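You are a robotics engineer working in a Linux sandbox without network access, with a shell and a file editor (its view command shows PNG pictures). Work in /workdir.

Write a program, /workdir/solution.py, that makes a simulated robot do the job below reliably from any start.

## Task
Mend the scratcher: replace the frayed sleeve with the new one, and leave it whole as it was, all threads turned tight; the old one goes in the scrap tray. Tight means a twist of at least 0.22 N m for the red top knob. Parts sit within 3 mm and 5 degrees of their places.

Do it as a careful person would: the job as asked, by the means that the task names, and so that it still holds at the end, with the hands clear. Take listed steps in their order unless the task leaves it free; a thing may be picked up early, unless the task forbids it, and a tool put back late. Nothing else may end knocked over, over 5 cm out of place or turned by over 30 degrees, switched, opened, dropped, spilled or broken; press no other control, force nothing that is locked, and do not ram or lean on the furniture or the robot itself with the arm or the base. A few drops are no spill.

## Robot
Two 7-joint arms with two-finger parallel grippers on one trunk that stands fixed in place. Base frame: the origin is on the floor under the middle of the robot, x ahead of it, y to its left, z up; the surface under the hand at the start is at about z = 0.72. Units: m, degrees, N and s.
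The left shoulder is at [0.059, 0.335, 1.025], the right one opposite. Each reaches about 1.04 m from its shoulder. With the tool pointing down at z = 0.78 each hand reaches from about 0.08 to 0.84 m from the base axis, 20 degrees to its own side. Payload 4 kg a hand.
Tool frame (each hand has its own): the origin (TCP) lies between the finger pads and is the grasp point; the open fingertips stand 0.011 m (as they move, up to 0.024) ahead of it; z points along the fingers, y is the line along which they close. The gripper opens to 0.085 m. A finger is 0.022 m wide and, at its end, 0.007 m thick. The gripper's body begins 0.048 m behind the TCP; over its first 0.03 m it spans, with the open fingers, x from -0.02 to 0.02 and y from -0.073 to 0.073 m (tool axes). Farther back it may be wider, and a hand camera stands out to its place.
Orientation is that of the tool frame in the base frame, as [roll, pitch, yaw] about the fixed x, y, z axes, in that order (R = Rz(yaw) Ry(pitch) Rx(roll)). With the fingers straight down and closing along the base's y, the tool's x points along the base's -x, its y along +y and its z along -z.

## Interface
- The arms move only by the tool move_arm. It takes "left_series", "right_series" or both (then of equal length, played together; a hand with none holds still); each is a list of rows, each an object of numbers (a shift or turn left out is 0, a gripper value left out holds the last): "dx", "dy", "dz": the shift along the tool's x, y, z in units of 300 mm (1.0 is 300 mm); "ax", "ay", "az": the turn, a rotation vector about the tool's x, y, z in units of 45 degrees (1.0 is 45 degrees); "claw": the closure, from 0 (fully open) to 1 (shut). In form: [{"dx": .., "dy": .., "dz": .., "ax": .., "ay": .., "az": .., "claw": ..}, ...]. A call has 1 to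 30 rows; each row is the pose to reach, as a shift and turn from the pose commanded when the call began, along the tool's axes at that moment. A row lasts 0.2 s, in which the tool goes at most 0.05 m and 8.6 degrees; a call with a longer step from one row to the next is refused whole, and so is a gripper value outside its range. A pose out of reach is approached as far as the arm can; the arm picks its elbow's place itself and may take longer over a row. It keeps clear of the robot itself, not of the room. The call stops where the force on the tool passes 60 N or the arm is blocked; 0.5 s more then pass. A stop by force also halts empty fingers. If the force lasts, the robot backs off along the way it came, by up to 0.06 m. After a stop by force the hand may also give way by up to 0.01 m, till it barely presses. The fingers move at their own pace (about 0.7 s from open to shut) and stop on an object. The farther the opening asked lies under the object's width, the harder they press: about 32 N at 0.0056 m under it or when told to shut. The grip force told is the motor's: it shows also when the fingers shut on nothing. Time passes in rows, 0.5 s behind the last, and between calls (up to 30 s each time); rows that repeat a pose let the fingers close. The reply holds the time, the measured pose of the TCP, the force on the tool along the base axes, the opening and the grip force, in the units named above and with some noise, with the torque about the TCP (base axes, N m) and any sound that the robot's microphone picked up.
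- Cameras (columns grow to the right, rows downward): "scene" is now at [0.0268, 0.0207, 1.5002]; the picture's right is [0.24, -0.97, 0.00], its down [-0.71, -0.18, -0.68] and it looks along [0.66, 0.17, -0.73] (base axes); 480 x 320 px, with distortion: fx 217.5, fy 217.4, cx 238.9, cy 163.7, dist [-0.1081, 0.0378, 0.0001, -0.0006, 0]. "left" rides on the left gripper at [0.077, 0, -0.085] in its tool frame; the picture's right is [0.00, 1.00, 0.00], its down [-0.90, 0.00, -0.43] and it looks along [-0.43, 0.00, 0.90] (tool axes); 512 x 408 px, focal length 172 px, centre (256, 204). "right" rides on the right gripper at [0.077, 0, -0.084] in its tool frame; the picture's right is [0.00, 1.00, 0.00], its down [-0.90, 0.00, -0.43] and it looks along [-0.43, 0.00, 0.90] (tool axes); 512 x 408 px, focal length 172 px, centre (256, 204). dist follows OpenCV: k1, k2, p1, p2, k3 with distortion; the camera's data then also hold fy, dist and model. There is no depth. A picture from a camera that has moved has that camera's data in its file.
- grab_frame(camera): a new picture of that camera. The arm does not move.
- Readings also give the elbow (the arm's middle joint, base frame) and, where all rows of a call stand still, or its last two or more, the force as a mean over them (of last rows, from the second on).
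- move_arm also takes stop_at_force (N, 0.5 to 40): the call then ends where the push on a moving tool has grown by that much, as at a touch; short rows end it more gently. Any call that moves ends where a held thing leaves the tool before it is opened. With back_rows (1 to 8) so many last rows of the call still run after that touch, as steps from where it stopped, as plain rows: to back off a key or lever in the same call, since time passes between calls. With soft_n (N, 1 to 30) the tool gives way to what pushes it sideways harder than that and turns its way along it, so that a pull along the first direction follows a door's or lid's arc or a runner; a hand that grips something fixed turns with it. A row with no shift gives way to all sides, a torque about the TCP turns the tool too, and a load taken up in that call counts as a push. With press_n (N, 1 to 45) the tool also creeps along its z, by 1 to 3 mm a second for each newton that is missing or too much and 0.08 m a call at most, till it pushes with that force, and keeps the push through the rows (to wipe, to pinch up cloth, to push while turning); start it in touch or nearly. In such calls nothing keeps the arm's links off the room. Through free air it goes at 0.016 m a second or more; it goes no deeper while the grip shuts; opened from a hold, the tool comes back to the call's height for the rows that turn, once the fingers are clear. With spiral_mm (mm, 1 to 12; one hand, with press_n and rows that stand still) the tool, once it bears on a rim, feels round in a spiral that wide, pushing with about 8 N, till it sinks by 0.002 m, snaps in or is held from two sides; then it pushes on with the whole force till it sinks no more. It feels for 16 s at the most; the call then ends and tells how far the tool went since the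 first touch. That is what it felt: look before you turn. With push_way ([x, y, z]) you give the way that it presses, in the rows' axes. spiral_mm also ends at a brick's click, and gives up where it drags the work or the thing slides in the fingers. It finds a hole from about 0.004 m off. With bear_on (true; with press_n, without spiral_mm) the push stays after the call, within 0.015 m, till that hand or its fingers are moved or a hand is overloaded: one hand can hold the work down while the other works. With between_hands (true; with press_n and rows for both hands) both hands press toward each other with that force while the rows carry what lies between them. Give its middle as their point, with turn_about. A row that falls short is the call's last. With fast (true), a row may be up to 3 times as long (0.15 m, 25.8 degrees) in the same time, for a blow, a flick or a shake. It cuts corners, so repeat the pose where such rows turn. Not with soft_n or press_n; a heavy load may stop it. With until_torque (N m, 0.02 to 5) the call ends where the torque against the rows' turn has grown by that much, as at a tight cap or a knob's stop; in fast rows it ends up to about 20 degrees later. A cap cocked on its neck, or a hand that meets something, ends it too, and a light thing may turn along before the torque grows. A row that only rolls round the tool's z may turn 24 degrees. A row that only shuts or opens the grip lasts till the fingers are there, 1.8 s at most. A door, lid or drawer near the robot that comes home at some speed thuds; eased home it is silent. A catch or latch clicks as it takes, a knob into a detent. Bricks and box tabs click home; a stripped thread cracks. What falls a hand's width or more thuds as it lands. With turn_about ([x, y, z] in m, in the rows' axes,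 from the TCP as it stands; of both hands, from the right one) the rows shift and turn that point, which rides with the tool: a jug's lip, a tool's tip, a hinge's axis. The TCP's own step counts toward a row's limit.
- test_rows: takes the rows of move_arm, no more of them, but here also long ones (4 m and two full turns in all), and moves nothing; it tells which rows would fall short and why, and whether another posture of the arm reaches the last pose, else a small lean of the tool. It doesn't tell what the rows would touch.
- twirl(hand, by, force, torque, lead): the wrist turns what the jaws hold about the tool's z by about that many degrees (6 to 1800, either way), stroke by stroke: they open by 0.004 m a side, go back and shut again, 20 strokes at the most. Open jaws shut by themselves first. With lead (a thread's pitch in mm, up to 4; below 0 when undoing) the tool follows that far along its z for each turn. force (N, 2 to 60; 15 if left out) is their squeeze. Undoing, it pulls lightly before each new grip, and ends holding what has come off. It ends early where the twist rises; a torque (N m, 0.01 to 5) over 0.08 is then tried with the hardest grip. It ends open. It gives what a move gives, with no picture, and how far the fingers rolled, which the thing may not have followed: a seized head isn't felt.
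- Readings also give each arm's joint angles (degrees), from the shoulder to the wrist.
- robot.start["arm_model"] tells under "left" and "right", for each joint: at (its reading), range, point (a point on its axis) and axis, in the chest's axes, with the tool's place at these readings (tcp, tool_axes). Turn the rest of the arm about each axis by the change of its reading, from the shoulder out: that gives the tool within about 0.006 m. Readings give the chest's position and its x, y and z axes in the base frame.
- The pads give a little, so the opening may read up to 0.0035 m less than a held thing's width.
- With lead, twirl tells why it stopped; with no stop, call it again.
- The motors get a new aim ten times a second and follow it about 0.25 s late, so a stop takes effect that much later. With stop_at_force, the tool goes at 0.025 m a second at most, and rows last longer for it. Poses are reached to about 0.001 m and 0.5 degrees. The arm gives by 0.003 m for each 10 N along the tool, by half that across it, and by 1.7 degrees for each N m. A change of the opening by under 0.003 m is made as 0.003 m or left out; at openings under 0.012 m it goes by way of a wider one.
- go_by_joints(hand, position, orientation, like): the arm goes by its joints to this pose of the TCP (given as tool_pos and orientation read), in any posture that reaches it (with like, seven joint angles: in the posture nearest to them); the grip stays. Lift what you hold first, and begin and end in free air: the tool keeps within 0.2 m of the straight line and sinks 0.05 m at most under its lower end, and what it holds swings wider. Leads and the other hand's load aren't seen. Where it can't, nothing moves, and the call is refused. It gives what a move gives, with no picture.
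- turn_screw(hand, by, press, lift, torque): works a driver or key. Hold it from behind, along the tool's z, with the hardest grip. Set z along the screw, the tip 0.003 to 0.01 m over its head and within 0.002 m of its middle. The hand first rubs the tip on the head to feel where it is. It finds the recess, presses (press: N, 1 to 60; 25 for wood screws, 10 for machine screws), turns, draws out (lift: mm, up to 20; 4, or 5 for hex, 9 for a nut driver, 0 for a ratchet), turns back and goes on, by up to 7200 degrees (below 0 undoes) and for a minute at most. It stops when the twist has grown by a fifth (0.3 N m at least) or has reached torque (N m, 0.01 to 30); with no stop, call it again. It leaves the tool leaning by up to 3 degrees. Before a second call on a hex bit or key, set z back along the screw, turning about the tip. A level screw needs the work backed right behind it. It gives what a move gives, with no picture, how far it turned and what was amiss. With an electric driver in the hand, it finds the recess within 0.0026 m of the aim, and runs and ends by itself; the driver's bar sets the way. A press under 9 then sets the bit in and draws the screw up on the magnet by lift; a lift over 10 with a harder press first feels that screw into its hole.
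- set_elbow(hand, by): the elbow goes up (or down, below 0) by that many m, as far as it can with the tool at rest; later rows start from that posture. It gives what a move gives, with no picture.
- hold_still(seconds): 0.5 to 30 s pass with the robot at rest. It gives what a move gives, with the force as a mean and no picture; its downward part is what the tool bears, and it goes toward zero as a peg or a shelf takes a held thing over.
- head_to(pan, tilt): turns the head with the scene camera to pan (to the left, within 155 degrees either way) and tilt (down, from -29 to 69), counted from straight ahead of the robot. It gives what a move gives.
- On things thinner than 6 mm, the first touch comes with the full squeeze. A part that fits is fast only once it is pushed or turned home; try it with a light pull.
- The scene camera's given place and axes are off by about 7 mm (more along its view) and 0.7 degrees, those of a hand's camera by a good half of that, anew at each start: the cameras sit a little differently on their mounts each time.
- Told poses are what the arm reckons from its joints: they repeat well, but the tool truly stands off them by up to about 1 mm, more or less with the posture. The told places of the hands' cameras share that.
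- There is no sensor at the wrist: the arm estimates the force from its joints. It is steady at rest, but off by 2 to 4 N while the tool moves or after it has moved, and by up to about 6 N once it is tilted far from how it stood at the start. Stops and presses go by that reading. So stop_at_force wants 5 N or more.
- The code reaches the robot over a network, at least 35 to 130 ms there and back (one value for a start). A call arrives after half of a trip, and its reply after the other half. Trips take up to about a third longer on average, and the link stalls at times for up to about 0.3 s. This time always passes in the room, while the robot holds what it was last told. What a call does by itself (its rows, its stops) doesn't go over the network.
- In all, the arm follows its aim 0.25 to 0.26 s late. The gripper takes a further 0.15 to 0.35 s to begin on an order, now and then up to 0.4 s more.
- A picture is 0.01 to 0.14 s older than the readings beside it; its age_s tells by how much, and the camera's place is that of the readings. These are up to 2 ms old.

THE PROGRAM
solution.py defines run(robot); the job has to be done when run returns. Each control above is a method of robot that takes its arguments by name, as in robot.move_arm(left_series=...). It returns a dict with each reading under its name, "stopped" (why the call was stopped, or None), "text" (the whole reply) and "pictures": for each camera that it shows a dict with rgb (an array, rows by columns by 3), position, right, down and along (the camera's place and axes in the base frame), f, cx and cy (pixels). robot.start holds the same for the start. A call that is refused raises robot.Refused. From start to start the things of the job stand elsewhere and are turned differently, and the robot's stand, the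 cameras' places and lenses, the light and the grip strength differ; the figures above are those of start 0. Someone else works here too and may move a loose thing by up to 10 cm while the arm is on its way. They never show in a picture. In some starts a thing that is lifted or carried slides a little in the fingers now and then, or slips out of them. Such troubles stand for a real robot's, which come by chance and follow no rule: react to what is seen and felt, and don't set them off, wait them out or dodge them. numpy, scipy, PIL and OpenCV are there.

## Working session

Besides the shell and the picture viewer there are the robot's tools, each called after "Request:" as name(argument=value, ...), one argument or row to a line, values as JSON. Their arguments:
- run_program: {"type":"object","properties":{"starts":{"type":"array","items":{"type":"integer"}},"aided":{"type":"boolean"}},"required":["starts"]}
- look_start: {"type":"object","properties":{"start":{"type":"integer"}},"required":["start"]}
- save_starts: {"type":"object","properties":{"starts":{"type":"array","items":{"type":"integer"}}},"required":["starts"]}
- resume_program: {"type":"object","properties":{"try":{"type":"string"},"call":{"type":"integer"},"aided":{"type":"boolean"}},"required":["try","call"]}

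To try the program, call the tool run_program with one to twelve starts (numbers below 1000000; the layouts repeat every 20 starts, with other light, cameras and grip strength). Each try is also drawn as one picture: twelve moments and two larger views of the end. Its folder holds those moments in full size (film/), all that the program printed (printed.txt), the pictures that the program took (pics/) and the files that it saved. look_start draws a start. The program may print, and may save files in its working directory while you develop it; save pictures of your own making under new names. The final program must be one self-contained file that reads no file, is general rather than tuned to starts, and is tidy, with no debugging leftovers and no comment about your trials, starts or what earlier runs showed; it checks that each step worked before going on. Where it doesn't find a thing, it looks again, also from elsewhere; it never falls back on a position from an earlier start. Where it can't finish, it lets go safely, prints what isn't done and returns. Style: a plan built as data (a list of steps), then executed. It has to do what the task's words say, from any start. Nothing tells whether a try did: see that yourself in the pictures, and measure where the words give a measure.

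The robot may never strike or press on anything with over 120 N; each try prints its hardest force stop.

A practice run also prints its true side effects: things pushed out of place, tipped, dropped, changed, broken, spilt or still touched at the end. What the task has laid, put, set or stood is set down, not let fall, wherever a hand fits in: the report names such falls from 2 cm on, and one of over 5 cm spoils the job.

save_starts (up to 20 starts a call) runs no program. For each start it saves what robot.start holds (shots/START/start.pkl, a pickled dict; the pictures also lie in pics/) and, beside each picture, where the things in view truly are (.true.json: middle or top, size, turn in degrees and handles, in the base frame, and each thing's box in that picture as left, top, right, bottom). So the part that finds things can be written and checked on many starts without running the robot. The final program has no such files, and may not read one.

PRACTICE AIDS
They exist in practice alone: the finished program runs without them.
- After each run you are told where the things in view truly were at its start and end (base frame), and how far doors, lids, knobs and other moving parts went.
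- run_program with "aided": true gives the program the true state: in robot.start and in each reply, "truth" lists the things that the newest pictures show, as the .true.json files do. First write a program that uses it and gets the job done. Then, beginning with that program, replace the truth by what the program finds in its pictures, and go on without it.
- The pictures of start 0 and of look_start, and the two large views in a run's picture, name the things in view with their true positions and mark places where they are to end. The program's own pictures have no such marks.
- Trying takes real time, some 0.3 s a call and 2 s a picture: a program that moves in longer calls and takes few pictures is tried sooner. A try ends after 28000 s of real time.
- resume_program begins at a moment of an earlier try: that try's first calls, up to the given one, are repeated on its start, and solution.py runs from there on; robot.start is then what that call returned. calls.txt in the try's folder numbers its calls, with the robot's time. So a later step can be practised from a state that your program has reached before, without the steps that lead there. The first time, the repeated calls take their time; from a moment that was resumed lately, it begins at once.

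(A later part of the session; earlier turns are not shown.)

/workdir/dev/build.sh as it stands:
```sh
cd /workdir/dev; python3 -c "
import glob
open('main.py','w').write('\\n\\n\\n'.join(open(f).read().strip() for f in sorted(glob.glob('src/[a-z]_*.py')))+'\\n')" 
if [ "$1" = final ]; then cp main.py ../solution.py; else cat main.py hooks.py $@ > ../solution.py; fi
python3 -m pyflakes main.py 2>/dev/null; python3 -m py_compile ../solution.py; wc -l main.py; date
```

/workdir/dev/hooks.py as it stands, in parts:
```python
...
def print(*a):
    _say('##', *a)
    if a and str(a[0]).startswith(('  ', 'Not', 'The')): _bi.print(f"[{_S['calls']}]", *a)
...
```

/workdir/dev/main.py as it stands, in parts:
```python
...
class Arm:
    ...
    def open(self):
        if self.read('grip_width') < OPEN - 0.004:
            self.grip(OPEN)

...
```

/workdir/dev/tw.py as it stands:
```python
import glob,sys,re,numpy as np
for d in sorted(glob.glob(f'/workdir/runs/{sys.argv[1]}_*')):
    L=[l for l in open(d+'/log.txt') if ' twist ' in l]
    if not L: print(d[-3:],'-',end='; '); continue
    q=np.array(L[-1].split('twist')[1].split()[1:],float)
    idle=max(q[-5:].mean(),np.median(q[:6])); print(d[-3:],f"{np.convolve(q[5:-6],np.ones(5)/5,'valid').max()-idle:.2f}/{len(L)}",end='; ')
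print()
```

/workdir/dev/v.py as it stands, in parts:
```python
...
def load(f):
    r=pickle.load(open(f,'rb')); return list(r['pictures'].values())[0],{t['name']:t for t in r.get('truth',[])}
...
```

Request:
run_program(
  starts=[210,211,212,213,214,215,216,217,218,219,220,221],
)

```text
start 210: the program ran to its end; ended at 622 s after 322 calls; force stops 0; side effects: none; picture: runs/047_start210/film.png
truly, at the start (base frame, m): scratcher base middle [0.618, 0.13, 0.822], turned -110.0 degrees; new sleeve middle [0.695, -0.127, 0.759], turned 23.0 degrees; wooden collar middle [0.618, 0.13, 0.827], turned -110.0 degrees; blue sleeve middle [0.618, 0.13, 0.873], turned -110.0 degrees; red top knob middle [0.618, 0.13, 0.932], turned -110.0 degrees; frayed sleeve middle [0.618, 0.13, 0.781], turned -110.0 degrees; claw scrap top [0.69, 0.41, 0.724], turned -90.0 degrees
truly, at the end (base frame, m): scratcher base middle [0.617, 0.129, 0.822], turned -110.0 degrees; new sleeve middle [0.618, 0.129, 0.781], turned 41.0 degrees; wooden collar middle [0.617, 0.129, 0.827], turned -112.0 degrees; blue sleeve middle [0.617, 0.129, 0.873], turned -111.0 degrees; red top knob middle [0.617, 0.129, 0.932], turned 150.0 degrees; frayed sleeve middle [0.695, 0.405, 0.763], turned -81.0 degrees; claw scrap top [0.69, 0.41, 0.724], turned -90.0 degrees; scrap tray middle [0.69, 0.41, 0.737], turned -90.0 degrees
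find the scratcher and the tray
calibrate the left camera
calibrate the right camera
map the table with the corrected head camera
find the new sleeve
unscrew the knob
take off the blue sleeve
take off the collar
put the frayed sleeve in the scrap tray
put on the new sleeve
put the collar back
put the blue sleeve back
screw the knob on tight
take the hands away
The scratcher is mended.

start 211: the program ran to its end; ended at 617 s after 319 calls; force stops 0; side effects: none; picture: runs/047_start211/film.png
truly, at the start (base frame, m): scratcher base middle [0.568, -0.001, 0.822], turned -112.0 degrees; new sleeve middle [0.515, -0.267, 0.759], turned -67.0 degrees; wooden collar middle [0.568, -0.001, 0.827], turned -112.0 degrees; blue sleeve middle [0.568, -0.001, 0.873], turned -112.0 degrees; red top knob middle [0.568, -0.001, 0.932], turned -112.0 degrees; frayed sleeve middle [0.568, -0.001, 0.781], turned -112.0 degrees; claw scrap top [0.59, 0.36, 0.724], turned -90.0 degrees
truly, at the end (base frame, m): scratcher base middle [0.567, 0.001, 0.822], turned -113.0 degrees; new sleeve middle [0.567, 0.0, 0.781], turned -62.0 degrees; wooden collar middle [0.567, 0.0, 0.827], turned -115.0 degrees; blue sleeve middle [0.568, 0.0, 0.873], turned -83.0 degrees; red top knob middle [0.567, 0.001, 0.932], turned -112.0 degrees; frayed sleeve middle [0.597, 0.36, 0.763], turned -83.0 degrees; claw scrap top [0.59, 0.36, 0.724], turned -90.0 degrees; scrap tray middle [0.59, 0.36, 0.737], turned -90.0 degrees
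find the scratcher and the tray
calibrate the left camera
calibrate the right camera
map the table with the corrected head camera
find the new sleeve
unscrew the knob
take off the blue sleeve
take off the collar
put the frayed sleeve in the scrap tray
put on the new sleeve
put the collar back
put the blue sleeve back
screw the knob on tight
take the hands away
The scratcher is mended.

start 212: the program ran to its end; ended at 615 s after 328 calls; force stops 0; side effects: none; picture: runs/047_start212/film.png
truly, at the start (base frame, m): scratcher base middle [0.355, -0.129, 0.822], turned -88.0 degrees; new sleeve middle [0.457, -0.381, 0.759], turned 128.0 degrees; wooden collar middle [0.355, -0.129, 0.827], turned -88.0 degrees; blue sleeve middle [0.355, -0.129, 0.873], turned -88.0 degrees; red top knob middle [0.355, -0.129, 0.932], turned -88.0 degrees; frayed sleeve middle [0.355, -0.129, 0.781], turned -88.0 degrees; claw scrap top [0.49, 0.31, 0.724], turned -90.0 degrees; leaflet middle [0.719, 0.232, 0.853], turned -78.0 degrees; scrap tray middle [0.49, 0.31, 0.737], turned -90.0 degrees
truly, at the end (base frame, m): scratcher base middle [0.361, -0.115, 0.822], turned -99.0 degrees; new sleeve middle [0.361, -0.115, 0.781], turned 168.0 degrees; wooden collar middle [0.362, -0.115, 0.827], turned -97.0 degrees; blue sleeve middle [0.362, -0.115, 0.873], turned -56.0 degrees; red top knob middle [0.361, -0.115, 0.932], turned -74.0 degrees; frayed sleeve middle [0.49, 0.31, 0.763], turned -53.0 degrees; claw scrap top [0.49, 0.31, 0.724], turned -90.0 degrees; scrap tray middle [0.49, 0.31, 0.737], turned -90.0 degrees; leaflet middle [0.719, 0.232, 0.853], turned -78.0 degrees
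find the scratcher and the tray
calibrate the left camera
calibrate the right camera
map the table with the corrected head camera
find the new sleeve
unscrew the knob
take off the blue sleeve
take off the collar
put the frayed sleeve in the scrap tray
put on the new sleeve
put the collar back
put the blue sleeve back
screw the knob on tight
take the hands away
The scratcher is mended.

start 213: the program ran to its end; ended at 761 s after 384 calls; force stops 0; side effects: none; picture: runs/047_start213/film.png
truly, at the start (base frame, m): scratcher base middle [0.419, -0.061, 0.822], turned -87.0 degrees; new sleeve middle [0.459, -0.343, 0.759], turned -14.0 degrees; wooden collar middle [0.419, -0.061, 0.827], turned -87.0 degrees; blue sleeve middle [0.419, -0.061, 0.873], turned -87.0 degrees; red top knob middle [0.419, -0.061, 0.932], turned -87.0 degrees; frayed sleeve middle [0.419, -0.061, 0.781], turned -87.0 degrees; claw scrap top [0.49, 0.36, 0.724], turned -90.0 degrees; leaflet middle [0.702, 0.293, 0.853], turned -83.0 degrees
truly, at the end (base frame, m): scratcher base middle [0.42, -0.062, 0.822], turned -88.0 degrees; new sleeve middle [0.42, -0.062, 0.781], turned 24.0 degrees; wooden collar middle [0.42, -0.063, 0.827], turned -94.0 degrees; blue sleeve middle [0.42, -0.062, 0.873], turned -89.0 degrees; red top knob middle [0.42, -0.062, 0.932], turned -75.0 degrees; frayed sleeve middle [0.491, 0.36, 0.763], turned -52.0 degrees; claw scrap top [0.49, 0.36, 0.724], turned -90.0 degrees; scrap tray middle [0.49, 0.36, 0.737], turned -90.0 degrees; leaflet middle [0.702, 0.293, 0.853], turned -83.0 degrees
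find the scratcher and the tray
calibrate the left camera
calibrate the right camera
map the table with the corrected head camera
find the new sleeve
unscrew the knob
take off the blue sleeve
take off the collar
put the frayed sleeve in the scrap tray
put on the new sleeve
  the new sleeve slipped out of the right hand
  the new sleeve slipped out of the right hand
put the collar back
put the blue sleeve back
screw the knob on tight
take the hands away
The scratcher is mended.

start 214: the program ran to its end; ended at 629 s after 326 calls; force stops 0; side effects: none; picture: runs/047_start214/film.png
truly, at the start (base frame, m): scratcher base middle [0.522, 0.073, 0.822], turned -101.0 degrees; new sleeve middle [0.631, -0.199, 0.759], turned -71.0 degrees; wooden collar middle [0.522, 0.073, 0.827], turned -101.0 degrees; blue sleeve middle [0.522, 0.073, 0.873], turned -101.0 degrees; red top knob middle [0.522, 0.073, 0.932], turned -101.0 degrees; frayed sleeve middle [0.522, 0.073, 0.781], turned -101.0 degrees; claw scrap top [0.59, 0.41, 0.724], turned -90.0 degrees
truly, at the end (base frame, m): scratcher base middle [0.521, 0.074, 0.822], turned -101.0 degrees; new sleeve middle [0.521, 0.074, 0.781], turned -47.0 degrees; wooden collar middle [0.521, 0.074, 0.827], turned -77.0 degrees; blue sleeve middle [0.522, 0.075, 0.873], turned -100.0 degrees; red top knob middle [0.521, 0.074, 0.932], turned -152.0 degrees; frayed sleeve middle [0.587, 0.413, 0.763], turned -60.0 degrees; claw scrap top [0.59, 0.41, 0.724], turned -90.0 degrees; scrap tray middle [0.59, 0.41, 0.737], turned -90.0 degrees
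find the scratcher and the tray
calibrate the left camera
calibrate the right camera
map the table with the corrected head camera
find the new sleeve
unscrew the knob
take off the blue sleeve
take off the collar
put the frayed sleeve in the scrap tray
put on the new sleeve
put the collar back
put the blue sleeve back
screw the knob on tight
take the hands away
The scratcher is mended.

start 215: the program ran to its end; ended at 641 s after 350 calls; force stops 0; side effects: none; picture: runs/047_start215/film.png
truly, at the start (base frame, m): scratcher base middle [0.529, -0.207, 0.822], turned -120.0 degrees; new sleeve middle [0.647, -0.495, 0.759], turned 70.0 degrees; wooden collar middle [0.529, -0.207, 0.827], turned -120.0 degrees; blue sleeve middle [0.529, -0.207, 0.873], turned -120.0 degrees; red top knob middle [0.529, -0.207, 0.932], turned -120.0 degrees; frayed sleeve middle [0.529, -0.207, 0.781], turned -120.0 degrees; claw scrap top [0.64, 0.26, 0.724], turned -90.0 degrees; scrap tray middle [0.64, 0.26, 0.737], turned -90.0 degrees; leaflet middle [0.872, 0.159, 0.853], turned -101.0 degrees
truly, at the end (base frame, m): scratcher base middle [0.529, -0.207, 0.822], turned -120.0 degrees; new sleeve middle [0.528, -0.208, 0.781], turned 83.0 degrees; wooden collar middle [0.529, -0.207, 0.827], turned -122.0 degrees; blue sleeve middle [0.529, -0.208, 0.873], turned -122.0 degrees; red top knob middle [0.529, -0.207, 0.932], turned -113.0 degrees; frayed sleeve middle [0.646, 0.259, 0.763], turned -85.0 degrees; claw scrap top [0.64, 0.26, 0.724], turned -90.0 degrees; scrap tray middle [0.64, 0.26, 0.737], turned -90.0 degrees
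find the scratcher and the tray
calibrate the left camera
calibrate the right camera
map the table with the corrected head camera
find the new sleeve
unscrew the knob
take off the blue sleeve
take off the collar
put the frayed sleeve in the scrap tray
put on the new sleeve
  the new sleeve slipped out of the right hand
put the collar back
put the blue sleeve back
screw the knob on tight
take the hands away
The scratcher is mended.

start 216: the program ran to its end; ended at 674 s after 349 calls; force stops 0; side effects: none; picture: runs/047_start216/film.png
truly, at the start (base frame, m): scratcher base middle [0.471, -0.083, 0.822], turned -16.0 degrees; new sleeve middle [0.517, -0.539, 0.759], turned -23.0 degrees; wooden collar middle [0.471, -0.083, 0.827], turned -16.0 degrees; blue sleeve middle [0.471, -0.083, 0.873], turned -16.0 degrees; red top knob middle [0.471, -0.083, 0.932], turned -16.0 degrees; frayed sleeve middle [0.471, -0.083, 0.781], turned -16.0 degrees; claw scrap top [0.54, 0.26, 0.724], turned -90.0 degrees
truly, at the end (base frame, m): scratcher base middle [0.471, -0.084, 0.822], turned -16.0 degrees; new sleeve middle [0.47, -0.084, 0.781], turned 37.0 degrees; wooden collar middle [0.471, -0.084, 0.827], turned -30.0 degrees; blue sleeve middle [0.47, -0.084, 0.873], turned -16.0 degrees; red top knob middle [0.471, -0.084, 0.932], turned -14.0 degrees; frayed sleeve middle [0.542, 0.265, 0.763], turned 8.0 degrees; claw scrap top [0.54, 0.26, 0.724], turned -90.0 degrees; scrap tray middle [0.54, 0.26, 0.737], turned -90.0 degrees
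find the scratcher and the tray
calibrate the left camera
calibrate the right camera
map the table with the corrected head camera
find the new sleeve
unscrew the knob
take off the blue sleeve
take off the collar
  the wooden collar slipped out of the right hand
put the frayed sleeve in the scrap tray
  the frayed sleeve slipped out of the left hand
put on the new sleeve
put the collar back
put the blue sleeve back
screw the knob on tight
take the hands away
The scratcher is mended.

start 217: the program ran to its end; ended at 615 s after 320 calls; force stops 0; side effects: none; picture: runs/047_start217/film.png
truly, at the start (base frame, m): scratcher base middle [0.467, -0.044, 0.822], turned -46.0 degrees; new sleeve middle [0.585, -0.305, 0.759], turned 83.0 degrees; wooden collar middle [0.467, -0.044, 0.827], turned -46.0 degrees; blue sleeve middle [0.467, -0.044, 0.873], turned -46.0 degrees; red top knob middle [0.467, -0.044, 0.932], turned -46.0 degrees; frayed sleeve middle [0.467, -0.044, 0.781], turned -46.0 degrees; claw scrap top [0.54, 0.36, 0.724], turned -90.0 degrees
truly, at the end (base frame, m): scratcher base middle [0.467, -0.044, 0.822], turned -46.0 degrees; new sleeve middle [0.467, -0.045, 0.781], turned 118.0 degrees; wooden collar middle [0.467, -0.045, 0.827], turned -46.0 degrees; blue sleeve middle [0.467, -0.045, 0.873], turned -46.0 degrees; red top knob middle [0.467, -0.044, 0.932], turned -42.0 degrees; frayed sleeve middle [0.536, 0.365, 0.763], turned -12.0 degrees; claw scrap top [0.54, 0.36, 0.724], turned -90.0 degrees; scrap tray middle [0.54, 0.36, 0.737], turned -90.0 degrees; leaflet middle [0.768, 0.344, 0.853], turned -80.0 degrees
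find the scratcher and the tray
calibrate the left camera
calibrate the right camera
map the table with the corrected head camera
find the new sleeve
unscrew the knob
take off the blue sleeve
take off the collar
put the frayed sleeve in the scrap tray
put on the new sleeve
put the collar back
put the blue sleeve back
screw the knob on tight
take the hands away
The scratcher is mended.

start 218: the program ran to its end; ended at 604 s after 316 calls; force stops 0; side effects: none; picture: runs/047_start218/film.png
truly, at the start (base frame, m): scratcher base middle [0.596, -0.11, 0.822], turned -27.0 degrees; new sleeve middle [0.709, -0.358, 0.759], turned 139.0 degrees; wooden collar middle [0.596, -0.11, 0.827], turned -27.0 degrees; blue sleeve middle [0.596, -0.11, 0.873], turned -27.0 degrees; red top knob middle [0.596, -0.11, 0.932], turned -27.0 degrees; frayed sleeve middle [0.596, -0.11, 0.781], turned -27.0 degrees; claw scrap top [0.64, 0.31, 0.724], turned -90.0 degrees
truly, at the end (base frame, m): scratcher base middle [0.596, -0.11, 0.822], turned -27.0 degrees; new sleeve middle [0.595, -0.11, 0.781], turned 169.0 degrees; wooden collar middle [0.595, -0.111, 0.827], turned -27.0 degrees; blue sleeve middle [0.595, -0.111, 0.873], turned -28.0 degrees; red top knob middle [0.596, -0.11, 0.932], turned -27.0 degrees; frayed sleeve middle [0.646, 0.311, 0.763], turned 4.0 degrees; claw scrap top [0.64, 0.31, 0.724], turned -90.0 degrees; scrap tray middle [0.64, 0.31, 0.737], turned -90.0 degrees
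find the scratcher and the tray
calibrate the left camera
calibrate the right camera
map the table with the corrected head camera
find the new sleeve
unscrew the knob
take off the blue sleeve
take off the collar
put the frayed sleeve in the scrap tray
put on the new sleeve
put the collar back
put the blue sleeve back
screw the knob on tight
take the hands away
The scratcher is mended.

start 219: the program ran to its end; ended at 807 s after 421 calls; force stops 0; side effects: none; picture: runs/047_start219/film.png
truly, at the start (base frame, m): scratcher base middle [0.682, -0.061, 0.822], turned -13.0 degrees; new sleeve middle [0.755, -0.272, 0.759], turned 109.0 degrees; wooden collar middle [0.682, -0.061, 0.827], turned -13.0 degrees; blue sleeve middle [0.682, -0.061, 0.873], turned -13.0 degrees; red top knob middle [0.682, -0.061, 0.932], turned -13.0 degrees; frayed sleeve middle [0.682, -0.061, 0.781], turned -13.0 degrees; claw scrap top [0.64, 0.36, 0.724], turned -90.0 degrees
truly, at the end (base frame, m): scratcher base middle [0.68, -0.061, 0.822], turned -13.0 degrees; new sleeve middle [0.681, -0.061, 0.781], turned 126.0 degrees; wooden collar middle [0.679, -0.061, 0.827], turned -6.0 degrees; blue sleeve middle [0.68, -0.061, 0.873], turned -10.0 degrees; red top knob middle [0.68, -0.061, 0.932], turned -155.0 degrees; frayed sleeve middle [0.649, 0.371, 0.763], turned 21.0 degrees; claw scrap top [0.64, 0.36, 0.724], turned -90.0 degrees; scrap tray middle [0.64, 0.36, 0.737], turned -90.0 degrees
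find the scratcher and the tray
calibrate the left camera
calibrate the right camera
map the table with the corrected head camera
find the new sleeve
unscrew the knob
take off the blue sleeve
take off the collar
  the wooden collar slipped out of the right hand
put the frayed sleeve in the scrap tray
put on the new sleeve
put the collar back
put the blue sleeve back
screw the knob on tight
take the hands away
The scratcher is mended.

start 220: the program ran to its end; ended at 645 s after 346 calls; force stops 0; side effects: none; picture: runs/047_start220/film.png
truly, at the start (base frame, m): scratcher base middle [0.654, 0.107, 0.822], turned -96.0 degrees; new sleeve middle [0.711, -0.093, 0.759], turned 14.0 degrees; wooden collar middle [0.654, 0.107, 0.827], turned -96.0 degrees; blue sleeve middle [0.654, 0.107, 0.873], turned -96.0 degrees; red top knob middle [0.654, 0.107, 0.932], turned -96.0 degrees; frayed sleeve middle [0.654, 0.107, 0.781], turned -96.0 degrees; claw scrap top [0.64, 0.46, 0.724], turned -90.0 degrees
truly, at the end (base frame, m): scratcher base middle [0.655, 0.107, 0.822], turned -96.0 degrees; new sleeve middle [0.655, 0.106, 0.781], turned 29.0 degrees; wooden collar middle [0.656, 0.106, 0.827], turned -95.0 degrees; blue sleeve middle [0.656, 0.107, 0.873], turned -95.0 degrees; red top knob middle [0.655, 0.107, 0.932], turned -146.0 degrees; frayed sleeve middle [0.646, 0.459, 0.763], turned -64.0 degrees; claw scrap top [0.64, 0.46, 0.724], turned -90.0 degrees; scrap tray middle [0.64, 0.46, 0.737], turned -90.0 degrees
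find the scratcher and the tray
calibrate the left camera
calibrate the right camera
map the table with the corrected head camera
find the new sleeve
unscrew the knob
take off the blue sleeve
take off the collar
put the frayed sleeve in the scrap tray
put on the new sleeve
put the collar back
put the blue sleeve back
screw the knob on tight
take the hands away
The scratcher is mended.

start 221: the program ran to its end; ended at 624 s after 319 calls; force stops 0; side effects: none; picture: runs/047_start221/film.png
truly, at the start (base frame, m): scratcher base middle [0.586, -0.154, 0.822], turned -93.0 degrees; new sleeve middle [0.77, -0.335, 0.759], turned -7.0 degrees; wooden collar middle [0.586, -0.154, 0.827], turned -93.0 degrees; blue sleeve middle [0.586, -0.154, 0.873], turned -93.0 degrees; red top knob middle [0.586, -0.154, 0.932], turned -93.0 degrees; frayed sleeve middle [0.586, -0.154, 0.781], turned -93.0 degrees; claw scrap top [0.59, 0.31, 0.724], turned -90.0 degrees
truly, at the end (base frame, m): scratcher base middle [0.587, -0.154, 0.822], turned -94.0 degrees; new sleeve middle [0.587, -0.154, 0.781], turned 21.0 degrees; wooden collar middle [0.587, -0.154, 0.827], turned -96.0 degrees; blue sleeve middle [0.587, -0.154, 0.873], turned -97.0 degrees; red top knob middle [0.587, -0.154, 0.932], turned -90.0 degrees; frayed sleeve middle [0.599, 0.31, 0.763], turned -67.0 degrees; claw scrap top [0.59, 0.31, 0.724], turned -90.0 degrees; scrap tray middle [0.59, 0.31, 0.737], turned -90.0 degrees
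find the scratcher and the tray
calibrate the left camera
calibrate the right camera
map the table with the corrected head camera
find the new sleeve
unscrew the knob
take off the blue sleeve
take off the collar
put the frayed sleeve in the scrap tray
put on the new sleeve
put the collar back
put the blue sleeve back
screw the knob on tight
take the hands away
The scratcher is mended.
```

View /workdir/runs/047_start212/film.png

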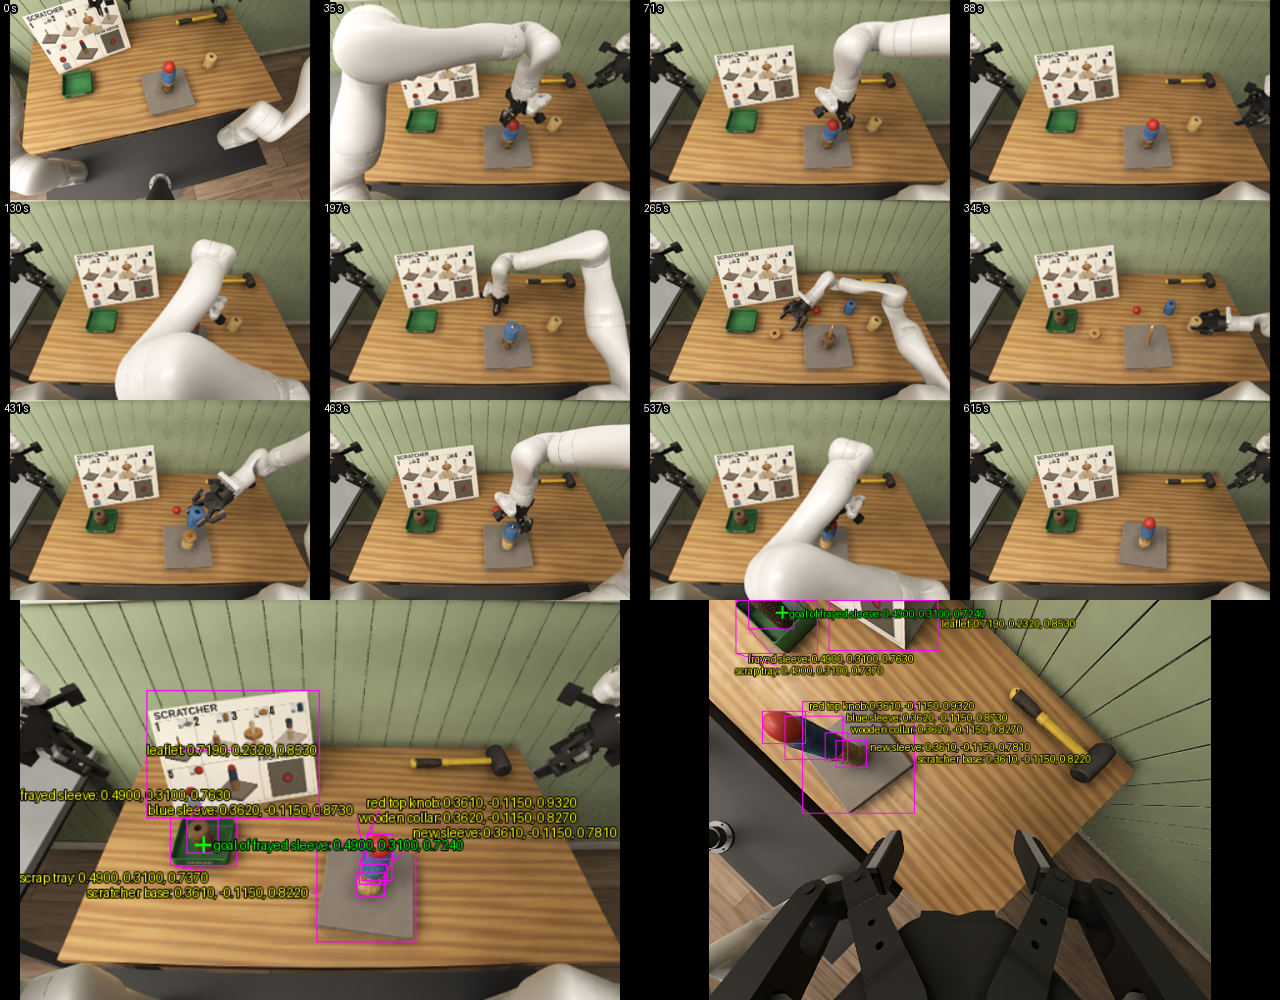

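View /workdir/runs/047_start219/film.png

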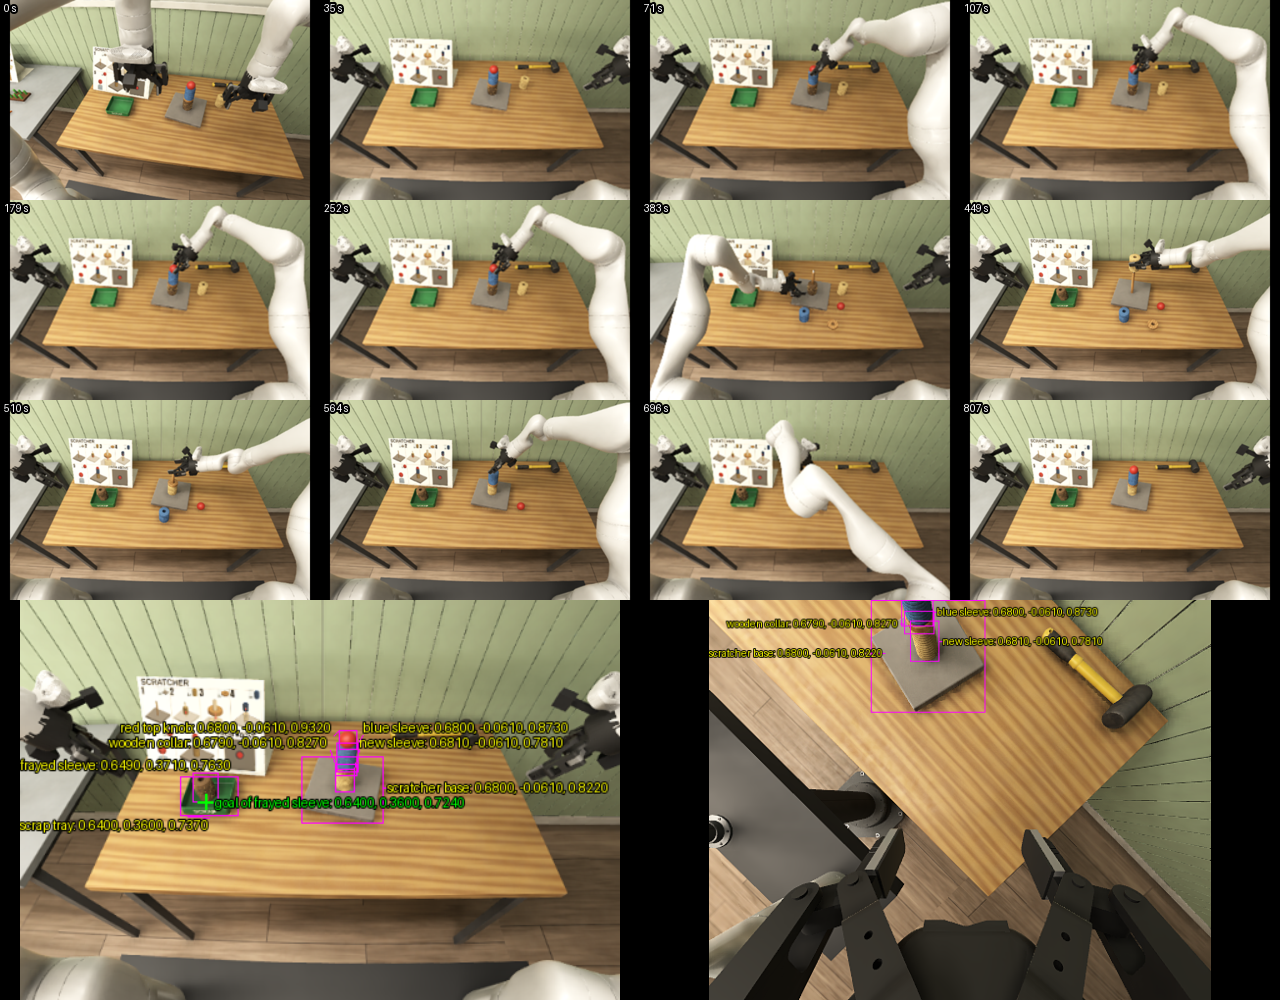

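```bash
cd /workdir; ls runs/047_start212 runs/047_start212/pics | head -30; sed -n 1,5p runs/047_start212/calls.txt | cut -c1-300; tail -40 runs/047_start212/calls.txt | cut -c1-220
```

```text
runs/047_start212:
calls.txt
film
film.png
pics
printed.txt
solution.py

runs/047_start212/pics:
000_left.json
000_left.png
000_right.json
000_right.png
000_scene.json
000_scene.png
005_scene.json
005_scene.png
007_left.json
007_left.png
010_left.json
010_left.png
013_left.json
013_left.png
016_left.json
016_left.png
018_left.json
018_left.png
021_left.json
021_left.png
025_left.json
1 3.7 s go_by_joints
2 9.0 s go_by_joints
3 10.2 s head_to
4 10.3 s grab_frame
5 14.5 s move_arm
289 556.2 s move_arm
290 561.0 s move_arm
291 562.1 s move_arm
292 566.8 s move_arm
293 566.8 s grab_frame
294 567.6 s move_arm
295 568.9 s move_arm
296 574.2 s move_arm
297 575.4 s move_arm
298 577.4 s move_arm
299 577.4 s grab_frame
300 578.2 s move_arm
301 579.4 s move_arm
302 581.8 s move_arm
303 583.0 s move_arm
304 584.6 s move_arm
305 585.3 s move_arm
306 586.1 s move_arm
307 586.8 s move_arm
308 587.6 s move_arm
309 588.3 s move_arm
310 588.4 s grab_frame
311 590.1 s move_arm
312 590.9 s move_arm
313 591.6 s move_arm
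314 592.3 s move_arm
315 593.1 s move_arm
316 593.8 s move_arm
317 595.0 s move_arm
318 595.7 s move_arm
319 596.5 s move_arm
320 597.2 s move_arm
321 598.0 s move_arm
322 598.7 s move_arm
323 601.8 s move_arm
324 603.2 s move_arm
325 604.2 s move_arm
326 604.2 s grab_frame
327 608.0 s move_arm
328 614.8 s go_by_joints
```

```bash
cd /workdir; cp solution.py dev/final_v1.py; sh dev/build.sh; cat dev/lg.sh
```

```text
1806 main.py
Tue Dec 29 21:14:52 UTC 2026
awk -F'[][ ]' -v a=$2 -v b=$3 '$2>=a && $2<=b' runs/$1/log.txt | sed 's/mv _call2//; s/J \[.*ez \([0-9.]*\)/ez\1/; s/the force on the tool changed by as much as was asked; the[a-z ]*/FORCE /; s/stopped in row/STOP/' | cut -c1-${4:-230}
```

Request:
run_program(
  starts=[212,232,252,272],
  aided=true,
)

```text
start 212: the program ran to its end; ended at 838 s after 439 calls; force stops 0; side effects: none; picture: runs/048_start212/film.png
truly, at the start (base frame, m): scratcher base middle [0.355, -0.129, 0.822], turned -88.0 degrees; new sleeve middle [0.457, -0.381, 0.759], turned 128.0 degrees; wooden collar middle [0.355, -0.129, 0.827], turned -88.0 degrees; blue sleeve middle [0.355, -0.129, 0.873], turned -88.0 degrees; red top knob middle [0.355, -0.129, 0.932], turned -88.0 degrees; frayed sleeve middle [0.355, -0.129, 0.781], turned -88.0 degrees; claw scrap top [0.49, 0.31, 0.724], turned -90.0 degrees; leaflet middle [0.719, 0.232, 0.853], turned -78.0 degrees; scrap tray middle [0.49, 0.31, 0.737], turned -90.0 degrees
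truly, at the end (base frame, m): scratcher base middle [0.367, -0.124, 0.822], turned -102.0 degrees; new sleeve middle [0.366, -0.124, 0.781], turned -48.0 degrees; wooden collar middle [0.367, -0.124, 0.827], turned -98.0 degrees; blue sleeve middle [0.367, -0.124, 0.873], turned -57.0 degrees; red top knob middle [0.367, -0.124, 0.932], turned -77.0 degrees; frayed sleeve middle [0.49, 0.311, 0.763], turned -54.0 degrees; claw scrap top [0.49, 0.31, 0.724], turned -90.0 degrees; scrap tray middle [0.49, 0.31, 0.737], turned -90.0 degrees; leaflet middle [0.719, 0.232, 0.853], turned -78.0 degrees
[170]   the new sleeve slipped out of the right hand
[217]   the new sleeve slipped out of the right hand
[439] The scratcher is mended.

start 232: the program ran to its end; ended at 716 s after 367 calls; force stops 0; side effects: none; picture: runs/048_start232/film.png
truly, at the start (base frame, m): scratcher base middle [0.355, -0.129, 0.822], turned -88.0 degrees; new sleeve middle [0.457, -0.381, 0.759], turned 128.0 degrees; wooden collar middle [0.355, -0.129, 0.827], turned -88.0 degrees; blue sleeve middle [0.355, -0.129, 0.873], turned -88.0 degrees; red top knob middle [0.355, -0.129, 0.932], turned -88.0 degrees; frayed sleeve middle [0.355, -0.129, 0.781], turned -88.0 degrees; claw scrap top [0.49, 0.31, 0.724], turned -90.0 degrees
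truly, at the end (base frame, m): scratcher base middle [0.352, -0.131, 0.822], turned -90.0 degrees; new sleeve middle [0.353, -0.131, 0.781], turned 175.0 degrees; wooden collar middle [0.352, -0.131, 0.827], turned -83.0 degrees; blue sleeve middle [0.352, -0.131, 0.873], turned -46.0 degrees; red top knob middle [0.352, -0.131, 0.932], turned -67.0 degrees; frayed sleeve middle [0.485, 0.313, 0.763], turned -59.0 degrees; claw scrap top [0.49, 0.31, 0.724], turned -90.0 degrees; scrap tray middle [0.49, 0.31, 0.737], turned -90.0 degrees; leaflet middle [0.719, 0.232, 0.853], turned -78.0 degrees
[199]   the wooden collar slipped out of the right hand
[222]   the right arm did not get there: stopped in row 4 (right hand): the force on the tool changed by as much as was asked; the commanded pose now lies on the row's line, as far along as the tool got
[367] The scratcher is mended.

start 252: the program ran to its end; ended at 641 s after 331 calls; force stops 0; side effects: none; picture: runs/048_start252/film.png
truly, at the start (base frame, m): scratcher base middle [0.355, -0.129, 0.822], turned -88.0 degrees; new sleeve middle [0.456, -0.381, 0.759], turned 128.0 degrees; wooden collar middle [0.355, -0.129, 0.827], turned -88.0 degrees; blue sleeve middle [0.355, -0.129, 0.873], turned -88.0 degrees; red top knob middle [0.355, -0.129, 0.932], turned -88.0 degrees; frayed sleeve middle [0.355, -0.129, 0.781], turned -88.0 degrees; claw scrap top [0.49, 0.31, 0.724], turned -90.0 degrees
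truly, at the end (base frame, m): scratcher base middle [0.356, -0.133, 0.822], turned -93.0 degrees; new sleeve middle [0.356, -0.132, 0.781], turned 173.0 degrees; wooden collar middle [0.356, -0.133, 0.827], turned -93.0 degrees; blue sleeve middle [0.357, -0.132, 0.873], turned -46.0 degrees; red top knob middle [0.356, -0.133, 0.932], turned -80.0 degrees; frayed sleeve middle [0.49, 0.31, 0.763], turned -57.0 degrees; claw scrap top [0.49, 0.31, 0.724], turned -90.0 degrees; scrap tray middle [0.49, 0.31, 0.737], turned -90.0 degrees; leaflet middle [0.719, 0.232, 0.853], turned -78.0 degrees
[331] The scratcher is mended.

start 272: the program ran to its end; ended at 905 s after 454 calls; force stops 0; side effects: none; picture: runs/048_start272/film.png
truly, at the start (base frame, m): scratcher base middle [0.355, -0.129, 0.822], turned -88.0 degrees; new sleeve middle [0.457, -0.381, 0.759], turned 128.0 degrees; wooden collar middle [0.355, -0.129, 0.827], turned -88.0 degrees; blue sleeve middle [0.355, -0.129, 0.873], turned -88.0 degrees; red top knob middle [0.355, -0.129, 0.932], turned -88.0 degrees; frayed sleeve middle [0.355, -0.129, 0.781], turned -88.0 degrees; claw scrap top [0.49, 0.31, 0.724], turned -90.0 degrees; leaflet middle [0.719, 0.232, 0.853], turned -78.0 degrees
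truly, at the end (base frame, m): scratcher base middle [0.354, -0.129, 0.822], turned -90.0 degrees; new sleeve middle [0.354, -0.129, 0.781], turned -169.0 degrees; wooden collar middle [0.353, -0.128, 0.827], turned -93.0 degrees; blue sleeve middle [0.354, -0.13, 0.873], turned -47.0 degrees; red top knob middle [0.354, -0.129, 0.932], turned -67.0 degrees; frayed sleeve middle [0.476, 0.311, 0.763], turned -57.0 degrees; claw scrap top [0.49, 0.31, 0.724], turned -90.0 degrees; scrap tray middle [0.49, 0.31, 0.737], turned -90.0 degrees; leaflet middle [0.719, 0.232, 0.853], turned -78.0 degrees
[164]   the right arm did not get there: stopped in row 7 (right hand): the force on the tool changed by as much as was asked; the commanded pose now lies on the row's line, as far along as the tool got
[208]   the wooden collar slipped out of the right hand
[225]   the wooden collar slipped out of the left hand
[279]   the blue sleeve slipped out of the right hand
[301]   the blue sleeve slipped out of the right hand
[314]   the blue sleeve slipped out of the right hand
[454] The scratcher is mended.
```

```bash
cd /workdir; python3 dev/tw.py 048; sh dev/lg.sh 048_start212 365 440 200
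```

```text
212 0.40/1; 232 0.60/1; 252 0.40/1; 272 0.51/1; 
[365 708s]  mv bring_over_post r 1 [0.3543, -0.1286, 0.9555] F [-0.5, -0.6, -0.9] Tz -0.04 w 0.0472 28.5 ez1.4   load err (0.2 0.1 -0.2) tilt 0 est 0.2
[366 708s]  see plate head (0.3 0.2) 
[367 709s]  mv revolve r 2 [0.3553, -0.1286, 0.9557] F [0.6, 0.1, -1.7] Tz -0.05 w 0.0472 29.1 ez1.31   load err (0.4 0.1 -0.0) tilt 0 est 0.2
[368 710s]  mv seat_knob r 1 [0.3537, -0.1286, 0.9555] F [0.2, 0.3, -0.7] Tz -0.11 w 0.0472 29.0 ez1.31   load err (0.8 0.1 -0.2) tilt 0 est 0.2
[369 711s]  mv lower r 7 [0.3547, -0.1292, 0.9428] F [-0.1, 0.5, 1.4] Tz -0.26 w 0.0472 29.2 ez1.31 STOP 5 (right hand): FORCE (0.8 0.5 0.1) tilt 0 est 0.1
[370 711s]  see find_ball red knob (0.9 1.3 0.7) 0.97 lean 0/0 h 0
[370 711s]  see load red knob True change (0.5 0.6 0.2) err (1.3 1.1 0.3) lean 0.1 true 0
[371 712s]  mv grip r 1 [0.3548, -0.1292, 0.9428] F [-0.3, -1.6, 1.7] Tz -0.26 w 0.0472 28.5 ez1.3  
[372 720s]  mv revolve r 12 [0.3535, -0.129, 0.9412] F [-1.4, -2.3, 3.5] Tz -0.08 w 0.0472 28.8 ez1.43  
[373 721s]  mv grip r 1 [0.3535, -0.129, 0.9412] F [0.6, -0.2, 0.2] Tz -0.11 w 0.064 0.0 ez1.43  
[374 727s]  mv revolve r 14 [0.3544, -0.1281, 0.9398] F [-0.7, -1.3, -0.8] Tz -0.19 w 0.064 0.1 ez1.24  
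[375 727s]  see find_ball red knob (1.3 0.6 0.6) 0.98 lean 0/0 h 0
[376 728s]  mv pinch r 1 [0.3556, -0.129, 0.9412] F [0.0, -1.5, -1.8] Tz -0.29 w 0.064 0.0 ez1.24  
[377 729s]  mv grip r 1 [0.3556, -0.1287, 0.9413] F [0.2, -1.6, -1.3] Tz -0.24 w 0.0463 17.6 ez1.24  
[378 734s]  mv revolve r 14 [0.3576, -0.1279, 0.9384] F [1.0, -0.4, -1.3] Tz -0.25 w 0.0461 19.1 ez1.29  
[379 735s]  mv grip r 1 [0.3557, -0.129, 0.9397] F [0.8, 0.2, -1.2] Tz -0.26 w 0.064 0.0 ez1.29  
[380 740s]  mv revolve r 14 [0.3556, -0.1281, 0.9401] F [-1.1, 0.3, -1.1] Tz -0.11 w 0.0644 0.0 ez1.3  
[381 740s]  see find_ball red knob (0.6 0.4 0.1) 0.98 lean 0/0 h 0
[382 740s]  mv pinch r 1 [0.3594, -0.1275, 0.9411] F [-0.9, 0.3, -1.7] Tz -0.13 w 0.0644 0.2 ez1.3  
[383 742s]  mv grip r 1 [0.3594, -0.1278, 0.9412] F [-0.9, 0.7, -1.4] Tz -0.13 w 0.0476 18.3 ez1.3  
[384 746s]  mv revolve r 14 [0.3586, -0.1276, 0.9391] F [-4.8, -2.2, -3.4] Tz -0.14 w 0.0476 17.9 ez1.31  
[385 748s]  mv grip r 1 [0.3589, -0.1275, 0.9389] F [-0.4, -0.2, -2.5] Tz -0.22 w 0.0644 0.1 ez1.31  
[386 753s]  mv revolve r 14 [0.3594, -0.1277, 0.9398] F [1.4, -0.4, -1.7] Tz -0.25 w 0.0644 0.1 ez1.3  
[387 753s]  see find_ball red knob (1.2 1.2 -0.0) 0.98 lean 0/0 h 0
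[388 754s]  mv grip r 1 [0.3592, -0.1272, 0.9396] F [-1.0, 0.0, -1.0] Tz -0.14 w 0.0476 18.3 ez1.3  
[389 759s]  mv revolve r 14 [0.3582, -0.1273, 0.9382] F [-5.1, -1.1, -1.8] Tz -0.07 w 0.0472 17.0 ez1.31  
[390 760s]  mv grip r 1 [0.3584, -0.1273, 0.9385] F [-1.6, 0.3, -1.4] Tz -0.11 w 0.064 0.1 ez1.31  
[391 765s]  mv revolve r 14 [0.3603, -0.1276, 0.9382] F [-0.6, -0.7, -1.2] Tz -0.09 w 0.064 0.1 ez1.3  
[392 765s]  see find_ball red knob (1.3 1.5 0.1) 1.00 lean 0/0 h 0
[393 766s]  mv grip r 1 [0.3596, -0.127, 0.9387] F [-0.4, 2.3, -2.4] Tz -0.13 w 0.0463 17.5 ez1.3  
[394 771s]  mv revolve r 14 [0.3589, -0.1279, 0.9367] F [-4.1, -0.5, -1.3] Tz -0.22 w 0.0463 19.2 ez1.31  
[395 772s]  mv grip r 1 [0.3597, -0.1273, 0.9373] F [-1.7, -0.3, -2.0] Tz -0.23 w 0.0644 0.1 ez1.31  
[396 777s]  mv revolve r 14 [0.3598, -0.1268, 0.9374] F [0.4, 0.1, -0.6] Tz -0.11 w 0.0644 0.0 ez1.3  
[397 777s]  see find_ball red knob (1.7 0.7 -0.1) 1.00 lean 0/0 h 0
[398 778s]  mv pinch r 1 [0.3621, -0.1273, 0.9374] F [-0.5, -0.1, -0.8] Tz -0.09 w 0.0644 0.0 ez1.3  
[399 779s]  mv grip r 1 [0.3621, -0.1271, 0.9376] F [-0.6, -0.7, -0.9] Tz -0.03 w 0.0476 18.3 ez1.3  
[400 784s]  mv revolve r 14 [0.3618, -0.1265, 0.9356] F [-3.3, 0.8, -1.1] Tz -0.14 w 0.0476 17.5 ez1.3  
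[401 785s]  mv grip r 1 [0.3622, -0.1275, 0.937] F [-0.7, 1.0, -1.3] Tz -0.18 w 0.0644 0.0 ez1.3  
[402 790s]  mv revolve r 14 [0.362, -0.1281, 0.9365] F [-1.5, -1.6, -0.7] Tz -0.19 w 0.0644 0.0 ez1.29  
[403 790s]  see find_ball red knob (0.8 1.5 0.2) 0.98 lean 0/0 h 0
[404 791s]  mv pinch r 1 [0.364, -0.1272, 0.9364] F [-1.9, -1.3, -0.4] Tz -0.24 w 0.0644 0.0 ez1.29  
[405 792s]  mv grip r 1 [0.364, -0.1267, 0.9364] F [-1.2, -1.4, -1.1] Tz -0.23 w 0.0476 18.2 ez1.29  
[406 796s]  mv revolve r 14 [0.3643, -0.1247, 0.9355] F [-3.0, 0.6, -2.5] Tz 0.18 w 0.0468 19.2 ez1.3  
[407 798s]  mv grip r 1 [0.3636, -0.1268, 0.9357] F [-0.7, 0.5, -2.9] Tz -0.16 w 0.0636 0.1 ez1.3  
[408 800s]  mv revolve r 5 [0.3641, -0.1273, 0.9357] F [-0.3, -1.3, -0.9] Tz -0.09 w 0.0636 0.1 ez1.43  
[409 800s]  see find_ball red knob (-0.4 1.2 1.7) 0.88 lean 0/0 h 0
[410 800s]  mv pinch r 1 [0.3663, -0.1225, 0.9358] F [-1.4, -1.6, -1.4] Tz -0.17 w 0.0636 0.0 ez1.43  
[411 802s]  mv grip r 1 [0.366, -0.1234, 0.9358] F [-1.6, -1.3, -0.4] Tz -0.1 w 0.0472 17.7 ez1.43  
[412 804s]  mv revolve r 5 [0.366, -0.1224, 0.9357] F [-2.3, -0.6, 1.9] Tz 0.06 w 0.0463 17.5 ez1.39  
[413 806s]  mv grip r 1 [0.3662, -0.1223, 0.9346] F [-1.0, -0.2, -0.2] Tz -0.19 w 0.0644 0.0 ez1.39  
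[420 811s]  see find_ball red knob (-0.8 0.8 0.5) 0.85 lean 0/0 h 0
[433 822s]  twist True -0.12 -0.18 -0.05 -0.17 -0.10 -0.26 -0.29 -0.13 -0.16 0.21 0.48 0.44 0.31 -0.24 -0.21 -0.18 -0.11 -0.16 -0.10
[434 826s]  mv revolve r 9 [0.3667, -0.1233, 0.9347] F [0.1, 1.0, -1.1] Tz -0.19 w 0.064 0.0 ez1.31  
[435 827s]  mv grip r 1 [0.3664, -0.1231, 0.9346] F [0.4, 1.1, -0.5] Tz -0.09 w 0.0848 0.1 ez1.31  
[436 828s]  mv screw_on r 2 [0.3662, -0.1225, 0.9772] F [-1.0, -0.3, -3.2] Tz -0.33 w 0.0848 0.1 ez1.33  
[437 828s]  see find_ball red knob (0.2 0.9 -0.5) 1.00 lean 0/0 h 0
[437 828s] ## take the hands away
[438 832s]  mv travel r 16 [0.4496, -0.4211, 1.0795] F [-0.7, -0.1, -0.9] Tz -0.28 w 0.0848 0.1 ez1.3  
[439 838s] ## The scratcher is mended.
```

```bash
cd /workdir; python3 - <<'EOF'
import glob,pickle,os
import numpy as np
for run in ('048_start212','048_start252'):
    last=None
    print(run)
    for f in sorted(glob.glob(f'runs/{run}/p[0-9]*.pkl')):
        d=pickle.load(open(f,'rb'))
        t={x['name']:x for x in d['truth']}.get('scratcher base')
        if not t: continue
        k=[key for key in t if 'turn' in key or 'yaw' in key][0]
        cur=(np.round(t['centre'][:2],3).tolist(), t[k])
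        if cur!=last: print(os.path.basename(f), cur, [w for w in d['who'] if w not in('look','call','_call2','attempt','run','<module>')][-3:])
        last=cur
EOF
```

```text
048_start212
p0004.pkl ([0.355, -0.129], -88.0) ['_run_code', 'survey', 'overview']
p0059.pkl ([0.354, -0.129], -88.0) ['unscrew', 'turn_up', 'pinch']
p0370.pkl ([0.354, -0.13], -88.0) ['seat_knob', '_tl2', 'track_load']
p0375.pkl ([0.354, -0.129], -88.0) ['screw_on', 'turn_down', 'pinch']
p0381.pkl ([0.359, -0.128], -91.0) ['screw_on', 'turn_down', 'pinch']
p0387.pkl ([0.359, -0.128], -92.0) ['screw_on', 'turn_down', 'pinch']
p0397.pkl ([0.36, -0.128], -93.0) ['screw_on', 'turn_down', 'pinch']
p0403.pkl ([0.363, -0.128], -95.0) ['screw_on', 'turn_down', 'pinch']
p0409.pkl ([0.367, -0.124], -102.0) ['screw_on', 'turn_down', 'pinch']
048_start252
p0004.pkl ([0.355, -0.129], -88.0) ['_run_code', 'survey', 'overview']
p0064.pkl ([0.355, -0.13], -88.0) ['unscrew', 'turn_up', 'pinch']
p0069.pkl ([0.354, -0.13], -88.0) ['unscrew', 'turn_up', 'pinch']
p0088.pkl ([0.354, -0.131], -88.0) ['unscrew', 'turn_up', 'pinch']
p0274.pkl ([0.354, -0.13], -88.0) ['screw_on', 'turn_down', 'pinch']
p0280.pkl ([0.354, -0.131], -88.0) ['screw_on', 'turn_down', 'pinch']
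p0285.pkl ([0.355, -0.13], -88.0) ['screw_on', 'turn_down', 'pinch']
p0290.pkl ([0.355, -0.131], -89.0) ['screw_on', 'turn_down', 'pinch']
p0295.pkl ([0.356, -0.132], -89.0) ['screw_on', 'turn_down', 'pinch']
p0301.pkl ([0.356, -0.132], -93.0) ['screw_on', 'turn_down', 'pinch']
p0329.pkl ([0.356, -0.133], -93.0) ['_run_code', 'screw_on', 'track']
```

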